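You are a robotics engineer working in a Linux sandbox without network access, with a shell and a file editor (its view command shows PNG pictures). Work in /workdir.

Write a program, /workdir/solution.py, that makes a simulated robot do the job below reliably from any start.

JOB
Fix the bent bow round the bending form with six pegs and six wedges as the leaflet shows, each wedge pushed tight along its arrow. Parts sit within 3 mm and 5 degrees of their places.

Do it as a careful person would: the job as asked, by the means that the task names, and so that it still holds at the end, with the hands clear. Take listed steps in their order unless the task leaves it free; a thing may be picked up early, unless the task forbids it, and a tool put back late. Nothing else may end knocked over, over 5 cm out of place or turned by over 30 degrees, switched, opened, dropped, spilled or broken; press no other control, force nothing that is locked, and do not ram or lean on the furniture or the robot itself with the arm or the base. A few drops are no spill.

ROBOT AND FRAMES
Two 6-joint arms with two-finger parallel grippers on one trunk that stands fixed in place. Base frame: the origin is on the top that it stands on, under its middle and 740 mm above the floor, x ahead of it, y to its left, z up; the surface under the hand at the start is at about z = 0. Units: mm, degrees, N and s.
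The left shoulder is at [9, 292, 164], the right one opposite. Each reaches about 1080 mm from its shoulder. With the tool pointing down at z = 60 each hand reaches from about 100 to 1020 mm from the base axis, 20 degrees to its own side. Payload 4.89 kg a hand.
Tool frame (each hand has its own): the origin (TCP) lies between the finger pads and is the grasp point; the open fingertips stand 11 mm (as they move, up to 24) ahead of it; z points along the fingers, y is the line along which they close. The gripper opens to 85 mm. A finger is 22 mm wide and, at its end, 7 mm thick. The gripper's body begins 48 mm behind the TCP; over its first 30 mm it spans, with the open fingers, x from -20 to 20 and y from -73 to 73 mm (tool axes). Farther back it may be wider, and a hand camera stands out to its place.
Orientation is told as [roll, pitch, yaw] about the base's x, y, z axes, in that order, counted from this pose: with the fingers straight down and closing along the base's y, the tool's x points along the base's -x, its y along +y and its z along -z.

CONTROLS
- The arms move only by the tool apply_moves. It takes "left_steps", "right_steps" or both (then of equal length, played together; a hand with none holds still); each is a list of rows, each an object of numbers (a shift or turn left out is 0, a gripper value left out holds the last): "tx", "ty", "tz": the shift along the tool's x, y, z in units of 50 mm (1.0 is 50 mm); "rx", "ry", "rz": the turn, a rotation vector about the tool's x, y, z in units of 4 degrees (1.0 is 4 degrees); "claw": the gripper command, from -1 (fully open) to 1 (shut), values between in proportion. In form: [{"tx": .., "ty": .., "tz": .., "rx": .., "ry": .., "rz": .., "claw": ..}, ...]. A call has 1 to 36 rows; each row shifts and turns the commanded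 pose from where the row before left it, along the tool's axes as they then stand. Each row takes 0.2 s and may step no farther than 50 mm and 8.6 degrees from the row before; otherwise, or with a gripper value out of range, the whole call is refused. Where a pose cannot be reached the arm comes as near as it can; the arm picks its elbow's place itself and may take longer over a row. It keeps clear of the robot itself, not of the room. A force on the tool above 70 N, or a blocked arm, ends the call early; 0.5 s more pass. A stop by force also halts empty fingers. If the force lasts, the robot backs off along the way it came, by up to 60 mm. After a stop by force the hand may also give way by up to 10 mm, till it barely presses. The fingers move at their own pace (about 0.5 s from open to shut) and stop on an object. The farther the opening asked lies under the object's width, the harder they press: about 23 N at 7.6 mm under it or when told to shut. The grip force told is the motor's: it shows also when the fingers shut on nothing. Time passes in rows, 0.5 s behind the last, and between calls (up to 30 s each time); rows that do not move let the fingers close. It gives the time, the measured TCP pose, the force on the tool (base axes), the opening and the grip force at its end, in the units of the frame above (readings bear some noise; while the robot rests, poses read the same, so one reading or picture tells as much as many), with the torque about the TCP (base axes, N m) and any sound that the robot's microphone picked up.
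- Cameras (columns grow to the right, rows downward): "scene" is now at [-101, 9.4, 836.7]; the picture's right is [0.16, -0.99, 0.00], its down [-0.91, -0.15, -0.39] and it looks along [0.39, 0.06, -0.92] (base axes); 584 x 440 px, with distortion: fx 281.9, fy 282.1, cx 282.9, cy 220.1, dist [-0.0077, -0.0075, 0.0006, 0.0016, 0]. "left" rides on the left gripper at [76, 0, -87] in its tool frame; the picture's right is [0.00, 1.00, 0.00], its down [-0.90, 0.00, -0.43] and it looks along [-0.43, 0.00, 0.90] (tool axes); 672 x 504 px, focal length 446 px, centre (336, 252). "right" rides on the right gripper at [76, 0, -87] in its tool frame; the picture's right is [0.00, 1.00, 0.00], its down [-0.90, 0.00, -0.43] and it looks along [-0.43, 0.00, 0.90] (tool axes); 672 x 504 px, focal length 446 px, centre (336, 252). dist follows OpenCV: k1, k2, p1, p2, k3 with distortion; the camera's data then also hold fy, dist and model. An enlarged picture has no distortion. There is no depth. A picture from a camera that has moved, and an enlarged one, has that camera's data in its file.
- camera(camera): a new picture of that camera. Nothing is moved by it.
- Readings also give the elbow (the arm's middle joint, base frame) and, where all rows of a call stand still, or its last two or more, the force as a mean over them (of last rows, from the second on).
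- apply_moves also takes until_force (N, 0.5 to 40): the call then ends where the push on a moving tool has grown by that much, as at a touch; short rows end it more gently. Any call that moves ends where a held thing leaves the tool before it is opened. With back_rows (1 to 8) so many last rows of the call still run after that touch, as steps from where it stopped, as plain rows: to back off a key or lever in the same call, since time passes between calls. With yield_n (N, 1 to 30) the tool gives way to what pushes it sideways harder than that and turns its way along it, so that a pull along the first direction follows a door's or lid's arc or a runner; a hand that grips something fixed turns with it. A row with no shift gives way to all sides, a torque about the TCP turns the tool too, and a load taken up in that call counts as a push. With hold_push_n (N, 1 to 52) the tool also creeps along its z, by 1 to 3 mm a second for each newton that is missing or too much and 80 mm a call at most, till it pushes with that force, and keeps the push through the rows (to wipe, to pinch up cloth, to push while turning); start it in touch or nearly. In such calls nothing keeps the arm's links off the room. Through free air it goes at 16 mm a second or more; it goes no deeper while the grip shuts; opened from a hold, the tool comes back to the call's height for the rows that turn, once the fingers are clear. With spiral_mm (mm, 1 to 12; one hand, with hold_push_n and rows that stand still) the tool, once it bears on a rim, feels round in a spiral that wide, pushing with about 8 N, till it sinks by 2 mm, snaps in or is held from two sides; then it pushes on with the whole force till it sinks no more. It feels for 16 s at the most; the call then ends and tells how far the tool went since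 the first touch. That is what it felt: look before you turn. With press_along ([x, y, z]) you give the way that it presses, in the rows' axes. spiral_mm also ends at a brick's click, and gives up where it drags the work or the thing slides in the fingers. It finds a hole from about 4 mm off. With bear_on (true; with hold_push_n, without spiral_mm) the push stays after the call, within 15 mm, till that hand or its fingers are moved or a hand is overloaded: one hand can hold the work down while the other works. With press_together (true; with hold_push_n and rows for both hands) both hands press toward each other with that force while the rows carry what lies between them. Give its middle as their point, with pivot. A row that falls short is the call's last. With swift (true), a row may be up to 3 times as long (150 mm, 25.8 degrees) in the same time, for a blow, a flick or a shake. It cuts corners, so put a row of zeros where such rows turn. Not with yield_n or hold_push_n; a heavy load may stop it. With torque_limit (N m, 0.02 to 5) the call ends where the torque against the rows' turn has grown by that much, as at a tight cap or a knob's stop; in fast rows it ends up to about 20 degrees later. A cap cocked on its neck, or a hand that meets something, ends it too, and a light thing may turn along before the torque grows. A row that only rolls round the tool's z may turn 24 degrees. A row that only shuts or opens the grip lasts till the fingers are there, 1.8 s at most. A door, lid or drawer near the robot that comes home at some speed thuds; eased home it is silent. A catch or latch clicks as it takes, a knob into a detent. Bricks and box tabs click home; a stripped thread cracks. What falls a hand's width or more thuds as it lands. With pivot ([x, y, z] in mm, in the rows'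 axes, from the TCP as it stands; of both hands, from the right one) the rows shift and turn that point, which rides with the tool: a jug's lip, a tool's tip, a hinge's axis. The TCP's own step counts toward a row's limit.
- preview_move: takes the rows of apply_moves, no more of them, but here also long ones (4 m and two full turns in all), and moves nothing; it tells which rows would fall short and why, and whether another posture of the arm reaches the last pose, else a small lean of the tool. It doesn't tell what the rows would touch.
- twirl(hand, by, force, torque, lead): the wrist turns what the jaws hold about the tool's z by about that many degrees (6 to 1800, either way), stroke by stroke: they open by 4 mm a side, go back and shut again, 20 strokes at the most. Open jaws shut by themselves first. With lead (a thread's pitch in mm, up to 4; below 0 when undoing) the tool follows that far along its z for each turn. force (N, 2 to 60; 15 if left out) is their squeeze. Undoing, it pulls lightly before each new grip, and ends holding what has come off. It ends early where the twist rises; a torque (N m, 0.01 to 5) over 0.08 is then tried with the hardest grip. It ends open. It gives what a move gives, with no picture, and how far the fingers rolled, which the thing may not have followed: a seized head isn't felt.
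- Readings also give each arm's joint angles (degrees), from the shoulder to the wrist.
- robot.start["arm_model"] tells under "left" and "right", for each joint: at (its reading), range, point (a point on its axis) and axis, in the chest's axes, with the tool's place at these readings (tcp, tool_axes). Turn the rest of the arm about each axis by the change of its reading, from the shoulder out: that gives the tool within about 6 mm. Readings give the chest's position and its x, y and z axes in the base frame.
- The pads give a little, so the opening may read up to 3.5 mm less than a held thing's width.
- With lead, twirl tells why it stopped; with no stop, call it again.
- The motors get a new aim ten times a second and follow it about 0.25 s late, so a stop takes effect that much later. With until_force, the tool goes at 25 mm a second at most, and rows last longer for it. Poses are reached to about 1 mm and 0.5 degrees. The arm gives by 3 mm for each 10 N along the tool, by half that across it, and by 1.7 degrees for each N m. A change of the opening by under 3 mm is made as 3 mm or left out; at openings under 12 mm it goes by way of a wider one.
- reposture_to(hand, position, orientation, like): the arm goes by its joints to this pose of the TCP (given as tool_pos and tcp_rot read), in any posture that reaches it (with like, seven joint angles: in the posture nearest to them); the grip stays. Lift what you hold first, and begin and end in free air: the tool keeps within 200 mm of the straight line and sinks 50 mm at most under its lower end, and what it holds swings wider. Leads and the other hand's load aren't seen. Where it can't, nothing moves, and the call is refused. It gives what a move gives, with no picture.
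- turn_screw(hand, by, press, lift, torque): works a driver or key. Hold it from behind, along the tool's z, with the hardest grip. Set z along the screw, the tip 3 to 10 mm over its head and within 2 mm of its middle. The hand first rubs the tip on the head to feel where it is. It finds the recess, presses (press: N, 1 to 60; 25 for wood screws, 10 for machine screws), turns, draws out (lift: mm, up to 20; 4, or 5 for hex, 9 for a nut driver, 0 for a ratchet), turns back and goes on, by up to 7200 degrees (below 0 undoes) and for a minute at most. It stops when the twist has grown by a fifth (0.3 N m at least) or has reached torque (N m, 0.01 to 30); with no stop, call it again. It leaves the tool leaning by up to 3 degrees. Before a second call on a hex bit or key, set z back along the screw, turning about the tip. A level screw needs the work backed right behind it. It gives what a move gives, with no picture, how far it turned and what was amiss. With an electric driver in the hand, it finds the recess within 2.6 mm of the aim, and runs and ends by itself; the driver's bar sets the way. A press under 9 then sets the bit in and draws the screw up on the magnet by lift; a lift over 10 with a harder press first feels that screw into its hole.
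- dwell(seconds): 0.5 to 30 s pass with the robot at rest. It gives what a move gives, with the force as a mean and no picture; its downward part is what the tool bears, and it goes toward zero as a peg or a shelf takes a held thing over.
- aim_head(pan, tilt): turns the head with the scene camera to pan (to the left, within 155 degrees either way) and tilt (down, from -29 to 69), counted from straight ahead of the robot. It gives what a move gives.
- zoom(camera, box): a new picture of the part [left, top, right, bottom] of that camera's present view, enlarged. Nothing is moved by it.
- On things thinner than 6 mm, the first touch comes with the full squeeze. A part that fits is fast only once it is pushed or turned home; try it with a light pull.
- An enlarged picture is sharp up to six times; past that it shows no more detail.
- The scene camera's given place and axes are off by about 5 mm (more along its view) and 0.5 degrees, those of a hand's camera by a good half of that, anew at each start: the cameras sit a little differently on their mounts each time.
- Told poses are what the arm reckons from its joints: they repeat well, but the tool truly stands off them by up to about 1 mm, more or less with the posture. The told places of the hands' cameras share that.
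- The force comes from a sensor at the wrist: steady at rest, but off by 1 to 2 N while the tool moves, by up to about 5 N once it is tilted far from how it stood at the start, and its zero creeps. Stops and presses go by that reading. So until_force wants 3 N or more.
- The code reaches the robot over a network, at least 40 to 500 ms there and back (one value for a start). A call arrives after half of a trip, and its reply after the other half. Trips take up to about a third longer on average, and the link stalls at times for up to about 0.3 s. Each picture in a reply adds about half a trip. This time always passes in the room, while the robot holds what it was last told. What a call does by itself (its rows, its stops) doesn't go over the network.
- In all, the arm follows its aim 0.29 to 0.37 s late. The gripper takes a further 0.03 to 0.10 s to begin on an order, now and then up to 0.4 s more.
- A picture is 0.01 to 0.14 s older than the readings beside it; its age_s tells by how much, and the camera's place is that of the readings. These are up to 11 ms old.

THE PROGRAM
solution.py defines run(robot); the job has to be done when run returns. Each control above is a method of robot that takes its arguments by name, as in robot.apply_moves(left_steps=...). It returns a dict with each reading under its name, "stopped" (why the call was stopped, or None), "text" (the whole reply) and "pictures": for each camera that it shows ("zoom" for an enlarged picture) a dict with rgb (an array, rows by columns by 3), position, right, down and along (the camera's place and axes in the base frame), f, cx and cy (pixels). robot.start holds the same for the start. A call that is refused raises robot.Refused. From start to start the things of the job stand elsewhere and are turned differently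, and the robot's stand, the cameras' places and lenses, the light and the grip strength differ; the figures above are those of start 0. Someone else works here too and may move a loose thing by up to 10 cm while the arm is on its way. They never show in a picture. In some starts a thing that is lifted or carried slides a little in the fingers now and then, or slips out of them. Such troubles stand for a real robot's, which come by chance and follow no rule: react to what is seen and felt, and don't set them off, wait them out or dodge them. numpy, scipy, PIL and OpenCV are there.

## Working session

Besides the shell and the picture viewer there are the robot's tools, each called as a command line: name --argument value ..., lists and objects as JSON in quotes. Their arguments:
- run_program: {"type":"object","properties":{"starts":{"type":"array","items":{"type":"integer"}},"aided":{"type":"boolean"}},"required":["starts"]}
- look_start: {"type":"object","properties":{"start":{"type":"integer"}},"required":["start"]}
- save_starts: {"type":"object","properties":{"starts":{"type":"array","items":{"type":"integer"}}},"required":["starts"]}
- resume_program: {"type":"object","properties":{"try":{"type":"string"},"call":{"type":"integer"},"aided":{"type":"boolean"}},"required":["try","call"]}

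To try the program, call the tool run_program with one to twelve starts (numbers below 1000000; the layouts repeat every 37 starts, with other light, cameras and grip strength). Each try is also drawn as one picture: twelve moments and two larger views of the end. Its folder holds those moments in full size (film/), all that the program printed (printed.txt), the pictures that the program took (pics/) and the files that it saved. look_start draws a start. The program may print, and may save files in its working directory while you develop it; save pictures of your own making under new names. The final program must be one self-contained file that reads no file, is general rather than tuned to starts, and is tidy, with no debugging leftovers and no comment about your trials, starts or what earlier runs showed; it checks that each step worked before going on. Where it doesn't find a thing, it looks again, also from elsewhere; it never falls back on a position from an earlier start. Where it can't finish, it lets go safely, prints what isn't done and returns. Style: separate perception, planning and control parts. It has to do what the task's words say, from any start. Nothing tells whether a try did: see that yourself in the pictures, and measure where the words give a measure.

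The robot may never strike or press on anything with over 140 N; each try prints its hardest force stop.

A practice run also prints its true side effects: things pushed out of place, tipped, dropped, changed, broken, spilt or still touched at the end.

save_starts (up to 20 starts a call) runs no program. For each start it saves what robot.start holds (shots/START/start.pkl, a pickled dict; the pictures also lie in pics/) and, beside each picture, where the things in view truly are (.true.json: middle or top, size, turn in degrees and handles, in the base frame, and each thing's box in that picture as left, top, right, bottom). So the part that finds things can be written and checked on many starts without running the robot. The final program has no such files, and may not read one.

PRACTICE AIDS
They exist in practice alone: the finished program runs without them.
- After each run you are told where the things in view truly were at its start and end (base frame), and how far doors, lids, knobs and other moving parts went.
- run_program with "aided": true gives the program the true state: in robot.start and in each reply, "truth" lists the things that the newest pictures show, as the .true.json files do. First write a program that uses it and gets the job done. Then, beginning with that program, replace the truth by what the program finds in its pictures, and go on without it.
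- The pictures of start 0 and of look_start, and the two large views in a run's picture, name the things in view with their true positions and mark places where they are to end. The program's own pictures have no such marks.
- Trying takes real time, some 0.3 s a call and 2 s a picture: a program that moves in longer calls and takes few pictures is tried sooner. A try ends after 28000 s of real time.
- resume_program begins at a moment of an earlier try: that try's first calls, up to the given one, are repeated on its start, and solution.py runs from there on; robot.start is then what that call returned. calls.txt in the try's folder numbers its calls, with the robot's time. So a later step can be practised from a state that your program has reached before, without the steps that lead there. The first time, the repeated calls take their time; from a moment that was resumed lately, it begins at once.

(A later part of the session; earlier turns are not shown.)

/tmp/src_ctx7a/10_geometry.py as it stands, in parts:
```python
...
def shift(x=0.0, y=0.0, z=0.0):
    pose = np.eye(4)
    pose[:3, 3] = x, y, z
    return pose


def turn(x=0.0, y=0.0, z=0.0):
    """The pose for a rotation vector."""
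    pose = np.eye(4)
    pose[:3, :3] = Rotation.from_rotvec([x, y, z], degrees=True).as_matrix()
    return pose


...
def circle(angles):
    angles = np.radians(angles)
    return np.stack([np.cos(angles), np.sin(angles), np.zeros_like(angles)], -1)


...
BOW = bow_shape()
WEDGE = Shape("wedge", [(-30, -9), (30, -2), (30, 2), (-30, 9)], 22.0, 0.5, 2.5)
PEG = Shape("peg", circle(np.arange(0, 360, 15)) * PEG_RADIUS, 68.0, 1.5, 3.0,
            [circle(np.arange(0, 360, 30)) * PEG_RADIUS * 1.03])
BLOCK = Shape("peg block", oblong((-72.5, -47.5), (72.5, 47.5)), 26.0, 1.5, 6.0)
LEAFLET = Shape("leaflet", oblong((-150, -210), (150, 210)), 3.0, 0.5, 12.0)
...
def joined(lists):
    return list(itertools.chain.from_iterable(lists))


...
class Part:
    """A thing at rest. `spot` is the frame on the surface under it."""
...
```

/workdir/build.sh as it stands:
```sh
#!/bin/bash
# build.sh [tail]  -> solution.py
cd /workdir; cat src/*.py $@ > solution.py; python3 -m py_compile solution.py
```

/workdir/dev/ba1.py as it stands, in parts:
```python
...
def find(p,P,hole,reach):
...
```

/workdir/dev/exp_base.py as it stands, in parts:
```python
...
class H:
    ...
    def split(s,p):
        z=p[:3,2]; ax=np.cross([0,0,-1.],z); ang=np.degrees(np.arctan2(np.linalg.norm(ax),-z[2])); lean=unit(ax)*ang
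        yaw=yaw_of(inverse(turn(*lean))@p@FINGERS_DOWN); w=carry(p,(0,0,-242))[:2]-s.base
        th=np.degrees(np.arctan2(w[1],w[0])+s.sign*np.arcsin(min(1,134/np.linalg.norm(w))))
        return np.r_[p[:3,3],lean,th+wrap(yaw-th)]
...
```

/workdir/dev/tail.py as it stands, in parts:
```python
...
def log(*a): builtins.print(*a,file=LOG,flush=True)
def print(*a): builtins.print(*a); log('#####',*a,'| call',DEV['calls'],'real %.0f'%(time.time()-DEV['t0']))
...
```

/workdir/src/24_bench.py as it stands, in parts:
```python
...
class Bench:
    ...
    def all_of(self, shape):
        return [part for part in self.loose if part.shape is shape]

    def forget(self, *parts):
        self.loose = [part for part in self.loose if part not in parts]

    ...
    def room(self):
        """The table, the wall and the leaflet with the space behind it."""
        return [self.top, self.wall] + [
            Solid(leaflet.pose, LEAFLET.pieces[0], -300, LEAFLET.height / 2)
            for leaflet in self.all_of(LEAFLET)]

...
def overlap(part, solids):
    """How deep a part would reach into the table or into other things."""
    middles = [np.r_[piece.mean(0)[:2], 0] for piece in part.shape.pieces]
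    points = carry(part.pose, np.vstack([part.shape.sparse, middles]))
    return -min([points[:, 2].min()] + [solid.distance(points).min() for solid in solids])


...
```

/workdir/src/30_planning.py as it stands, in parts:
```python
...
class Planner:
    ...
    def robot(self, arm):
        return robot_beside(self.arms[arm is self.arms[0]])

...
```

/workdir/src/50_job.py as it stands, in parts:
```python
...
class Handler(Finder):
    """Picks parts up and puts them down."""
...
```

```bash
cd /workdir && for r in runs/018_* runs/02[012678]_*; do n=$(grep -c "camera look_over<look_for<look_again" $r/log.txt); s=$(grep -c "camera look_over<look_for<search" $r/log.txt); echo -n "$(basename $r):$n/$s "; done; echo; python3 - <<'EOF'
import glob,re
import numpy as np
for r in sorted(glob.glob('/workdir/runs/02[02678]_*')):
    L=open(r+'/log.txt').read().split('\n'); last=None
    for i,l in enumerate(L):
        m=re.match(r'\s+MOVE (\S+) \(([-\d.]+),([-\d.]+)',l)
        if m: last=(m[1],float(m[2]),float(m[3]),i)
        m=re.match(r'\s+refit (\w+) \(([-\d.]+),([-\d.]+),[-\d.]+\) yaw \S+ tilt \S+ ([\d.]+)',l)
        if m and last and i-last[3]<4:
            d=np.hypot(float(m[2])-last[1],float(m[3])-last[2])
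            if float(m[4])<0.6 or d>6: print(r[-11:],i,last[:3],round(d),m[4],l[l.find('['):][:50])
            last=None
EOF
```

```text
018_start0:0/0 018_start12:0/0 018_start22:0/0 018_start8:0/0 020_start39:0/0 020_start40:0/0 020_start42:0/10 020_start50:0/0 020_start60:112/0 020_start61:0/10 021_start13:0/0 021_start24:0/0 022_start50:0/0 022_start60:0/0 022_start61:0/0 022_start64:0/0 022_start65:0/0 022_start71:0/0 026_start76:0/9 026_start78:0/0 026_start80:0/0 026_start83:0/0 027_start0:0/0 027_start12:0/0 027_start13:0/0 027_start25:0/0 028_start0:0/0 028_start12:0/0 028_start25:0/0 
020_start40 468 ('WEDGE_ON_END', 269.8, -224.1) 6 0.18 [([277.0, -228.0, 11.0], -28.0, 0)]
020_start60 451 ('WEDGE_UPRIGHT', 101.6, -14.3) 1 0.1 [([101.0, -15.0, 11.0], 132.0, 0)]
020_start60 460 ('WEDGE_UPRIGHT', 100.6, -14.6) 1 0.06 [([101.0, -15.0, 11.0], 132.0, 0)]
020_start60 469 ('WEDGE_UPRIGHT', 100.7, -14.4) 1 0.06 [([101.0, -15.0, 11.0], 132.0, 0)]
020_start60 478 ('WEDGE_UPRIGHT', 100.6, -14.6) 1 0.07 [([101.0, -15.0, 11.0], 132.0, 0)]
020_start60 487 ('WEDGE_UPRIGHT', 100.7, -14.4) 1 0.08 [([101.0, -15.0, 11.0], 132.0, 0)]
020_start60 496 ('WEDGE_UPRIGHT', 100.7, -14.5) 0 0.06 [([101.0, -15.0, 11.0], 132.0, 0)]
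020_start60 505 ('WEDGE_UPRIGHT', 100.5, -14.6) 1 0.06 [([101.0, -15.0, 11.0], 132.0, 0)]
020_start60 514 ('WEDGE_UPRIGHT', 100.4, -14.5) 1 0.07 [([101.0, -15.0, 11.0], 132.0, 0)]
020_start60 523 ('WEDGE_UPRIGHT', 100.6, -14.4) 1 0.06 [([101.0, -15.0, 11.0], 132.0, 0)]
020_start60 532 ('WEDGE_UPRIGHT', 100.7, -14.4) 1 0.09 [([101.0, -15.0, 11.0], 132.0, 0)]
020_start60 541 ('WEDGE_UPRIGHT', 100.6, -14.3) 1 0.06 [([101.0, -15.0, 11.0], 132.0, 0)]
020_start60 550 ('WEDGE_UPRIGHT', 100.8, -14.6) 1 0.07 [([101.0, -15.0, 11.0], 132.0, 0)]
020_start60 559 ('WEDGE_UPRIGHT', 100.7, -14.5) 1 0.06 [([101.0, -15.0, 11.0], 132.0, 0)]
020_start60 568 ('WEDGE_UPRIGHT', 100.5, -14.7) 1 0.06 [([101.0, -15.0, 11.0], 132.0, 0)]
020_start60 578 ('WEDGE_UPRIGHT', 100.8, -14.6) 0 0.06 [([101.0, -15.0, 11.0], 132.0, 0)]
020_start60 587 ('WEDGE_UPRIGHT', 100.5, -14.7) 1 0.06 [([101.0, -15.0, 11.0], 132.0, 0)]
020_start60 596 ('WEDGE_UPRIGHT', 100.6, -14.4) 1 0.07 [([101.0, -15.0, 11.0], 132.0, 0)]
020_start60 605 ('WEDGE_UPRIGHT', 100.6, -14.5) 1 0.08 [([101.0, -15.0, 11.0], 132.0, 0)]
020_start60 614 ('WEDGE_UPRIGHT', 100.3, -14.4) 1 0.06 [([101.0, -15.0, 11.0], 132.0, 0)]
020_start60 623 ('WEDGE_UPRIGHT', 100.5, -14.4) 1 0.07 [([101.0, -15.0, 11.0], 132.0, 0)]
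020_start60 632 ('WEDGE_UPRIGHT', 100.6, -14.5) 1 0.06 [([101.0, -15.0, 11.0], 132.0, 0)]
020_start60 641 ('WEDGE_UPRIGHT', 100.6, -14.5) 1 0.06 [([101.0, -15.0, 11.0], 132.0, 0)]
020_start60 650 ('WEDGE_UPRIGHT', 100.5, -14.3) 1 0.07 [([101.0, -15.0, 11.0], 132.0, 0)]
020_start60 659 ('WEDGE_UPRIGHT', 100.5, -14.6) 1 0.05 [([101.0, -15.0, 11.0], 132.0, 0)]
020_start60 668 ('WEDGE_UPRIGHT', 100.7, -14.6) 1 0.07 [([101.0, -15.0, 11.0], 132.0, 0)]
020_start60 677 ('WEDGE_UPRIGHT', 100.4, -14.4) 1 0.06 [([101.0, -15.0, 11.0], 132.0, 0)]
020_start60 686 ('WEDGE_UPRIGHT', 100.8, -14.3) 1 0.07 [([101.0, -15.0, 11.0], 132.0, 0)]
020_start60 695 ('WEDGE_UPRIGHT', 100.4, -14.5) 1 0.06 [([101.0, -15.0, 11.0], 132.0, 0)]
020_start60 705 ('WEDGE_UPRIGHT', 100.5, -14.6) 1 0.06 [([101.0, -15.0, 11.0], 132.0, 0)]
020_start60 714 ('WEDGE_UPRIGHT', 100.4, -14.5) 1 0.06 [([101.0, -15.0, 11.0], 132.0, 0)]
020_start60 723 ('WEDGE_UPRIGHT', 100.7, -14.4) 1 0.08 [([101.0, -15.0, 11.0], 132.0, 0)]
020_start60 732 ('WEDGE_UPRIGHT', 100.6, -14.5) 1 0.06 [([101.0, -15.0, 11.0], 132.0, 0)]
020_start60 741 ('WEDGE_UPRIGHT', 100.5, -14.7) 1 0.07 [([101.0, -15.0, 11.0], 132.0, 0)]
020_start60 750 ('WEDGE_UPRIGHT', 100.6, -14.5) 1 0.06 [([101.0, -15.0, 11.0], 132.0, 0)]
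020_start60 759 ('WEDGE_UPRIGHT', 100.6, -14.4) 1 0.06 [([101.0, -15.0, 11.0], 132.0, 0)]
020_start60 768 ('WEDGE_UPRIGHT', 100.6, -14.4) 1 0.06 [([101.0, -15.0, 11.0], 132.0, 0)]
020_start60 777 ('WEDGE_UPRIGHT', 100.6, -14.6) 1 0.07 [([101.0, -15.0, 11.0], 132.0, 0)]
020_start60 786 ('WEDGE_UPRIGHT', 100.8, -14.6) 1 0.06 [([101.0, -15.0, 11.0], 132.0, 0)]
020_start60 795 ('WEDGE_UPRIGHT', 100.7, -14.7) 1 0.06 [([101.0, -15.0, 11.0], 132.0, 0)]
020_start60 804 ('WEDGE_UPRIGHT', 100.7, -14.7) 0 0.06 [([101.0, -15.0, 11.0], 132.0, 0)]
020_start60 813 ('WEDGE_UPRIGHT', 100.7, -14.4) 1 0.06 [([101.0, -15.0, 11.0], 132.0, 0)]
020_start60 822 ('WEDGE_UPRIGHT', 100.7, -14.5) 1 0.06 [([101.0, -15.0, 11.0], 132.0, 0)]
020_start60 832 ('WEDGE_UPRIGHT', 100.6, -14.4) 1 0.06 [([101.0, -15.0, 11.0], 132.0, 0)]
020_start60 841 ('WEDGE_UPRIGHT', 100.8, -14.5) 1 0.07 [([101.0, -15.0, 11.0], 132.0, 0)]
020_start60 850 ('WEDGE_UPRIGHT', 100.5, -14.7) 1 0.06 [([101.0, -15.0, 11.0], 132.0, 0)]
020_start60 859 ('WEDGE_UPRIGHT', 100.6, -14.4) 1 0.06 [([101.0, -15.0, 11.0], 132.0, 0)]
020_start60 868 ('WEDGE_UPRIGHT', 100.5, -14.5) 1 0.06 [([101.0, -15.0, 11.0], 132.0, 0)]
020_start60 877 ('WEDGE_UPRIGHT', 100.7, -14.4) 1 0.08 [([101.0, -15.0, 11.0], 132.0, 0)]
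020_start60 886 ('WEDGE_UPRIGHT', 100.5, -14.5) 1 0.06 [([101.0, -15.0, 11.0], 132.0, 0)]
020_start60 895 ('WEDGE_UPRIGHT', 100.6, -14.4) 1 0.06 [([101.0, -15.0, 11.0], 132.0, 0)]
020_start60 904 ('WEDGE_UPRIGHT', 100.4, -14.6) 2 0.06 [([101.0, -15.0, 11.0], 132.0, 0)]
020_start60 913 ('WEDGE_UPRIGHT', 100.7, -14.3) 1 0.07 [([101.0, -15.0, 11.0], 132.0, 0)]
020_start60 922 ('WEDGE_UPRIGHT', 100.5, -14.5) 1 0.09 [([101.0, -15.0, 11.0], 132.0, 0)]
020_start60 931 ('WEDGE_UPRIGHT', 100.7, -14.4) 1 0.08 [([101.0, -15.0, 11.0], 132.0, 0)]
020_start60 940 ('WEDGE_UPRIGHT', 100.7, -14.5) 1 0.06 [([101.0, -15.0, 11.0], 132.0, 0)]
020_start60 949 ('WEDGE_UPRIGHT', 100.7, -14.4) 1 0.06 [([101.0, -15.0, 11.0], 132.0, 0)]
020_start60 959 ('WEDGE_UPRIGHT', 100.4, -14.5) 1 0.06 [([101.0, -15.0, 11.0], 132.0, 0)]
020_start60 968 ('WEDGE_UPRIGHT', 100.7, -14.4) 1 0.09 [([101.0, -15.0, 11.0], 132.0, 0)]
020_start60 977 ('WEDGE_UPRIGHT', 100.7, -14.4) 1 0.07 [([101.0, -15.0, 11.0], 132.0, 0)]
020_start60 986 ('WEDGE_UPRIGHT', 100.5, -14.6) 1 0.06 [([101.0, -15.0, 11.0], 132.0, 0)]
020_start60 995 ('WEDGE_UPRIGHT', 100.8, -14.3) 1 0.07 [([101.0, -15.0, 11.0], 132.0, 0)]
020_start60 1004 ('WEDGE_UPRIGHT', 100.6, -14.5) 1 0.07 [([101.0, -15.0, 11.0], 132.0, 0)]
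020_start60 1013 ('WEDGE_UPRIGHT', 100.7, -14.5) 1 0.06 [([101.0, -15.0, 11.0], 132.0, 0)]
020_start60 1022 ('WEDGE_UPRIGHT', 100.9, -14.6) 1 0.06 [([101.0, -15.0, 11.0], 132.0, 0)]
020_start60 1031 ('WEDGE_UPRIGHT', 100.6, -14.5) 1 0.08 [([101.0, -15.0, 11.0], 132.0, 0)]
020_start60 1040 ('WEDGE_UPRIGHT', 100.6, -14.5) 1 0.06 [([101.0, -15.0, 11.0], 132.0, 0)]
020_start60 1049 ('WEDGE_UPRIGHT', 100.5, -14.4) 1 0.06 [([101.0, -15.0, 11.0], 132.0, 0)]
020_start60 1058 ('WEDGE_UPRIGHT', 100.6, -14.3) 1 0.06 [([101.0, -15.0, 11.0], 132.0, 0)]
020_start60 1067 ('WEDGE_UPRIGHT', 100.7, -14.6) 1 0.06 [([101.0, -15.0, 11.0], 132.0, 0)]
020_start60 1076 ('WEDGE_UPRIGHT', 100.6, -14.4) 1 0.07 [([101.0, -15.0, 11.0], 132.0, 0)]
020_start60 1086 ('WEDGE_UPRIGHT', 100.7, -14.5) 1 0.06 [([101.0, -15.0, 11.0], 132.0, 0)]
020_start60 1095 ('WEDGE_UPRIGHT', 100.6, -14.5) 1 0.07 [([101.0, -15.0, 11.0], 132.0, 0)]
020_start60 1104 ('WEDGE_UPRIGHT', 100.7, -14.4) 1 0.08 [([101.0, -15.0, 11.0], 132.0, 0)]
020_start60 1113 ('WEDGE_UPRIGHT', 100.5, -14.7) 1 0.06 [([101.0, -15.0, 11.0], 132.0, 0)]
020_start60 1122 ('WEDGE_UPRIGHT', 100.6, -14.4) 1 0.05 [([101.0, -15.0, 11.0], 132.0, 0)]
020_start60 1131 ('WEDGE_UPRIGHT', 100.7, -14.6) 1 0.07 [([101.0, -15.0, 11.0], 132.0, 0)]
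020_start60 1140 ('WEDGE_UPRIGHT', 100.5, -14.6) 1 0.07 [([101.0, -15.0, 11.0], 132.0, 0)]
020_start60 1149 ('WEDGE_UPRIGHT', 100.9, -14.4) 0 0.09 [([101.0, -15.0, 11.0], 132.0, 0)]
020_start60 1158 ('WEDGE_UPRIGHT', 100.8, -14.3) 1 0.06 [([101.0, -15.0, 11.0], 132.0, 0)]
020_start60 1167 ('WEDGE_UPRIGHT', 100.7, -14.3) 0 0.06 [([101.0, -15.0, 11.0], 132.0, 0)]
020_start60 1176 ('WEDGE_UPRIGHT', 100.6, -14.3) 1 0.06 [([101.0, -15.0, 11.0], 132.0, 0)]
020_start60 1185 ('WEDGE_UPRIGHT', 100.8, -14.6) 1 0.08 [([101.0, -15.0, 11.0], 132.0, 0)]
020_start60 1194 ('WEDGE_UPRIGHT', 100.5, -14.7) 1 0.08 [([101.0, -15.0, 11.0], 132.0, 0)]
020_start60 1203 ('WEDGE_UPRIGHT', 100.6, -14.5) 1 0.07 [([101.0, -15.0, 11.0], 132.0, 0)]
020_start60 1213 ('WEDGE_UPRIGHT', 100.4, -14.4) 1 0.08 [([101.0, -15.0, 11.0], 132.0, 0)]
020_start60 1222 ('WEDGE_UPRIGHT', 100.7, -14.5) 1 0.05 [([101.0, -15.0, 11.0], 132.0, 0)]
020_start60 1231 ('WEDGE_UPRIGHT', 100.7, -14.3) 1 0.08 [([101.0, -15.0, 11.0], 132.0, 0)]
020_start60 1240 ('WEDGE_UPRIGHT', 100.4, -14.6) 1 0.06 [([101.0, -15.0, 11.0], 132.0, 0)]
020_start60 1249 ('WEDGE_UPRIGHT', 100.6, -14.5) 1 0.06 [([101.0, -15.0, 11.0], 132.0, 0)]
020_start60 1258 ('WEDGE_UPRIGHT', 100.6, -14.6) 1 0.06 [([101.0, -15.0, 11.0], 132.0, 0)]
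020_start60 1267 ('WEDGE_UPRIGHT', 100.8, -14.5) 1 0.1 [([101.0, -15.0, 11.0], 132.0, 0)]
020_start60 1276 ('WEDGE_UPRIGHT', 100.5, -14.5) 1 0.06 [([101.0, -15.0, 11.0], 132.0, 0)]
020_start60 1285 ('WEDGE_UPRIGHT', 100.6, -14.4) 1 0.07 [([101.0, -15.0, 11.0], 132.0, 0)]
020_start60 1294 ('WEDGE_UPRIGHT', 100.6, -14.7) 1 0.05 [([101.0, -15.0, 11.0], 132.0, 0)]
020_start60 1303 ('WEDGE_UPRIGHT', 100.3, -14.5) 1 0.09 [([101.0, -15.0, 11.0], 132.0, 0)]
020_start60 1312 ('WEDGE_UPRIGHT', 100.6, -14.3) 1 0.07 [([101.0, -15.0, 11.0], 132.0, 0)]
020_start60 1321 ('WEDGE_UPRIGHT', 100.5, -14.3) 1 0.07 [([101.0, -15.0, 11.0], 132.0, 0)]
020_start60 1330 ('WEDGE_UPRIGHT', 100.7, -14.2) 1 0.05 [([101.0, -15.0, 11.0], 132.0, 0)]
020_start60 1340 ('WEDGE_UPRIGHT', 100.4, -14.4) 2 0.06 [([101.0, -15.0, 11.0], 132.0, 0)]
020_start60 1349 ('WEDGE_UPRIGHT', 100.4, -14.4) 1 0.06 [([101.0, -15.0, 11.0], 132.0, 0)]
020_start60 1358 ('WEDGE_UPRIGHT', 100.8, -14.4) 1 0.06 [([101.0, -15.0, 11.0], 132.0, 0)]
020_start60 1367 ('WEDGE_UPRIGHT', 100.6, -14.4) 1 0.08 [([101.0, -15.0, 11.0], 132.0, 0)]
020_start60 1376 ('WEDGE_UPRIGHT', 100.4, -14.2) 1 0.06 [([101.0, -15.0, 11.0], 132.0, 0)]
020_start60 1385 ('WEDGE_UPRIGHT', 100.7, -14.5) 0 0.06 [([101.0, -15.0, 11.0], 132.0, 0)]
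020_start60 1394 ('WEDGE_UPRIGHT', 100.3, -14.5) 1 0.05 [([101.0, -15.0, 11.0], 132.0, 0)]
020_start60 1403 ('WEDGE_UPRIGHT', 100.6, -14.3) 1 0.08 [([101.0, -15.0, 11.0], 132.0, 0)]
020_start60 1412 ('WEDGE_UPRIGHT', 100.8, -14.3) 1 0.06 [([101.0, -15.0, 11.0], 132.0, 0)]
020_start60 1421 ('WEDGE_UPRIGHT', 100.7, -14.7) 1 0.06 [([101.0, -15.0, 11.0], 132.0, 0)]
020_start60 1430 ('WEDGE_UPRIGHT', 100.6, -14.4) 1 0.05 [([101.0, -15.0, 11.0], 132.0, 0)]
020_start60 1439 ('WEDGE_UPRIGHT', 100.5, -14.6) 1 0.08 [([101.0, -15.0, 11.0], 132.0, 0)]
020_start60 1448 ('WEDGE_UPRIGHT', 100.9, -14.5) 1 0.07 [([101.0, -15.0, 11.0], 132.0, 0)]
020_start60 1457 ('WEDGE_UPRIGHT', 100.7, -14.2) 1 0.06 [([101.0, -15.0, 11.0], 132.0, 0)]
022_start50 538 ('WEDGE_ON_END', 182.6, -260.5) 3 0.12 [([197.0, -271.0, 11.0], -44.0, 0)]
/028_start0 435 ('PEG_LYING', 331.3, 80.9) 2 0.49 [([332.0, 79.0, 62.0], 18.0, 90)]
/028_start0 505 ('PEG_UPRIGHT', 444.8, -306.0) 1 0.02 []
028_start12 420 ('PEG_UPRIGHT', 388.2, -293.5) 3 0.07 []
028_start12 547 ('PEG_UPRIGHT', 390.8, -292.8) 2 0.12 []
```

```bash
cd /workdir
cat > dev/x_move.py <<'EOF'

# ---------------- practice only: make the beliefs stale, as if things had been moved
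import random
MV={'rng':None,'bow':0,'peg':0}
_ap=Handler.approach
def _stale(self,shape,goals):
    if MV['rng'] is None: MV['rng']=random.Random(int(sum(self.link.robot.start['left_tool_pos'])*10)+1)
    rng=MV['rng']; b=self.bench
    def jolt(parts,pivot):
        for _ in range(50):
            d=circle(np.array(rng.uniform(0,360)))*rng.choice([8,15,30,50,70,100]); c=pivot.centre*(1,1,0)
            T=shift(*(c+d))@turn(z=rng.uniform(-25,25))@shift(*-c)
            new=[Part(p.posture,T@p.spot) for p in parts]
            others=b.fixture+b.room()[2:]+joined(p.solids for p in b.loose if p not in parts and p.shape is not LEAFLET)
            if overlap(new[0],others)<0.5: break
        b.forget(*parts); b.loose+=new; log('STALE',shape.name,d.round())
    n=len(b.fitted)
    if MV.get('last')!=(shape,n):
        MV['last']=(shape,n)
        if shape is BOW: jolt(b.all_of(BOW),b.all_of(BOW)[0])
        if shape is PEG and n%2: jolt(b.all_of(BLOCK)+list(filter(in_block,b.loose)),b.all_of(BLOCK)[0])
        if shape is WEDGE and n%2:
            for w in b.all_of(WEDGE): jolt([w],w)
    return _ap(self,shape,goals)
Handler.approach=_stale
_p0=print
def print(*a):
    if str(a[0]).startswith('done'): log('#####',*a,'| call',DEV['calls'])
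    else: _p0(*a)
EOF
./build.sh dev/tail.py dev/x_move.py
```

```text
(no output)
```

run_program --starts '[8,14,22]' --aided true

```text
start 8: the program ran to its end; ended at 1036 s after 532 calls; force stops 0; side effects: none; picture: runs/029_start8/film.png
truly, at the start (base frame, mm): bent oak bow middle [249.0, 259.0, 10.0], turned 85.0 degrees; walnut peg middle [375.0, -290.0, 40.0], turned -80.0 degrees; cherry wedge middle [286.0, -330.0, 11.0], turned -34.0 degrees; walnut peg middle [383.0, -339.0, 40.0], turned -80.0 degrees; cherry wedge middle [464.0, -490.0, 11.0], turned 145.0 degrees; walnut peg middle [391.0, -388.0, 40.0], turned -80.0 degrees; cherry wedge middle [674.0, -349.0, 11.0], turned -90.0 degrees; walnut peg middle [424.0, -281.0, 40.0], turned -80.0 degrees; cherry wedge middle [157.0, -240.0, 11.0], turned -134.0 degrees; walnut peg middle [432.0, -331.0, 40.0], turned -80.0 degrees; cherry wedge middle [232.0, -525.0, 11.0], turned -81.0 degrees; walnut peg middle [441.0, -380.0, 40.0], turned -80.0 degrees; leaflet middle [644.0, -52.0, 133.0], turned -91.0 degrees; peg block middle [408.0, -335.0, 13.0], turned -80.0 degrees
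truly, at the end (base frame, mm): bent oak bow middle [361.0, -55.0, 40.0], turned -90.0 degrees; walnut peg middle [476.0, -6.0, 39.0], turned -91.0 degrees; cherry wedge middle [464.0, -97.0, 41.0], turned -117.0 degrees; walnut peg middle [394.0, 71.0, 39.0], turned -92.0 degrees; cherry wedge middle [296.0, 65.0, 41.0], turned -173.0 degrees; walnut peg middle [476.0, -103.0, 39.0], turned -84.0 degrees; cherry wedge middle [391.0, -168.0, 41.0], turned -169.0 degrees; walnut peg middle [294.0, 78.0, 39.0], turned -97.0 degrees; cherry wedge middle [391.0, 58.0, 41.0], turned 169.0 degrees; walnut peg middle [294.0, -188.0, 39.0], turned -79.0 degrees; cherry wedge middle [295.0, -174.0, 41.0], turned 173.0 degrees; walnut peg middle [394.0, -181.0, 39.0], turned -87.0 degrees; cherry wedge middle [464.0, -12.0, 41.0], turned 118.0 degrees

start 14: the program ran to its end; ended at 954 s after 530 calls; force stops 0; side effects: none; picture: runs/029_start14/film.png
truly, at the start (base frame, mm): bent oak bow middle [346.0, 435.0, 10.0], turned -62.0 degrees; walnut peg middle [483.0, -225.0, 40.0], turned -111.0 degrees; cherry wedge middle [284.0, -227.0, 11.0], turned 145.0 degrees; walnut peg middle [465.0, -272.0, 40.0], turned -111.0 degrees; cherry wedge middle [358.0, -350.0, 11.0], turned 96.0 degrees; walnut peg middle [447.0, -318.0, 40.0], turned -111.0 degrees; cherry wedge middle [199.0, -182.0, 11.0], turned 21.0 degrees; walnut peg middle [530.0, -243.0, 40.0], turned -111.0 degrees; cherry wedge middle [144.0, 39.0, 11.0], turned 159.0 degrees; walnut peg middle [512.0, -290.0, 40.0], turned -111.0 degrees; cherry wedge middle [303.0, -431.0, 11.0], turned -91.0 degrees; walnut peg middle [494.0, -336.0, 40.0], turned -111.0 degrees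; cherry wedge middle [167.0, -20.0, 11.0], turned -178.0 degrees; leaflet middle [620.0, 60.0, 133.0], turned -92.0 degrees; peg block middle [488.0, -281.0, 13.0], turned -111.0 degrees
truly, at the end (base frame, mm): bent oak bow middle [361.0, 45.0, 40.0], turned -90.0 degrees; walnut peg middle [476.0, -4.0, 39.0], turned -116.0 degrees; cherry wedge middle [464.0, 88.0, 41.0], turned 117.0 degrees; walnut peg middle [394.0, 171.0, 39.0], turned -122.0 degrees; cherry wedge middle [295.0, -75.0, 41.0], turned 173.0 degrees; walnut peg middle [476.0, 94.0, 39.0], turned -131.0 degrees; cherry wedge middle [296.0, 165.0, 41.0], turned -173.0 degrees; walnut peg middle [394.0, -81.0, 39.0], turned -117.0 degrees; cherry wedge middle [391.0, 158.0, 41.0], turned 169.0 degrees; walnut peg middle [294.0, -88.0, 39.0], turned -104.0 degrees; cherry wedge middle [464.0, 2.0, 41.0], turned -116.0 degrees; walnut peg middle [294.0, 178.0, 39.0], turned -135.0 degrees; cherry wedge middle [391.0, -68.0, 41.0], turned -168.0 degrees

start 22: the program ran to its end; ended at 1129 s after 559 calls; force stops 0; side effects: none; picture: runs/029_start22/film.png
truly, at the start (base frame, mm): bent oak bow middle [397.0, 355.0, 10.0], turned 84.0 degrees; walnut peg middle [446.0, -286.0, 40.0], turned -95.0 degrees; cherry wedge middle [638.0, -310.0, 11.0], turned -106.0 degrees; walnut peg middle [442.0, -336.0, 40.0], turned -95.0 degrees; cherry wedge middle [265.0, -286.0, 11.0], turned 105.0 degrees; walnut peg middle [437.0, -385.0, 40.0], turned -95.0 degrees; cherry wedge middle [242.0, -199.0, 11.0], turned -162.0 degrees; walnut peg middle [496.0, -290.0, 40.0], turned -95.0 degrees; cherry wedge middle [492.0, -476.0, 11.0], turned 114.0 degrees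; walnut peg middle [492.0, -340.0, 40.0], turned -95.0 degrees; cherry wedge middle [158.0, -125.0, 11.0], turned -169.0 degrees; walnut peg middle [487.0, -390.0, 40.0], turned -95.0 degrees; leaflet middle [624.0, 0.0, 133.0], turned -90.0 degrees; peg block middle [467.0, -338.0, 13.0], turned -95.0 degrees
truly, at the end (base frame, mm): bent oak bow middle [361.0, -5.0, 40.0], turned -90.0 degrees; walnut peg middle [476.0, -53.0, 39.0], turned -84.0 degrees; cherry wedge middle [464.0, -47.0, 41.0], turned -118.0 degrees; walnut peg middle [394.0, 121.0, 39.0], turned -92.0 degrees; cherry wedge middle [464.0, 38.0, 41.0], turned 117.0 degrees; walnut peg middle [294.0, 128.0, 39.0], turned -98.0 degrees; cherry wedge middle [391.0, -118.0, 41.0], turned -168.0 degrees; walnut peg middle [394.0, -131.0, 39.0], turned -87.0 degrees; cherry wedge middle [391.0, 108.0, 41.0], turned 169.0 degrees; walnut peg middle [294.0, -138.0, 39.0], turned -80.0 degrees; cherry wedge middle [296.0, 115.0, 41.0], turned -173.0 degrees; walnut peg middle [476.0, 44.0, 39.0], turned -115.0 degrees; cherry wedge middle [295.0, -124.0, 41.0], turned 173.0 degrees
```

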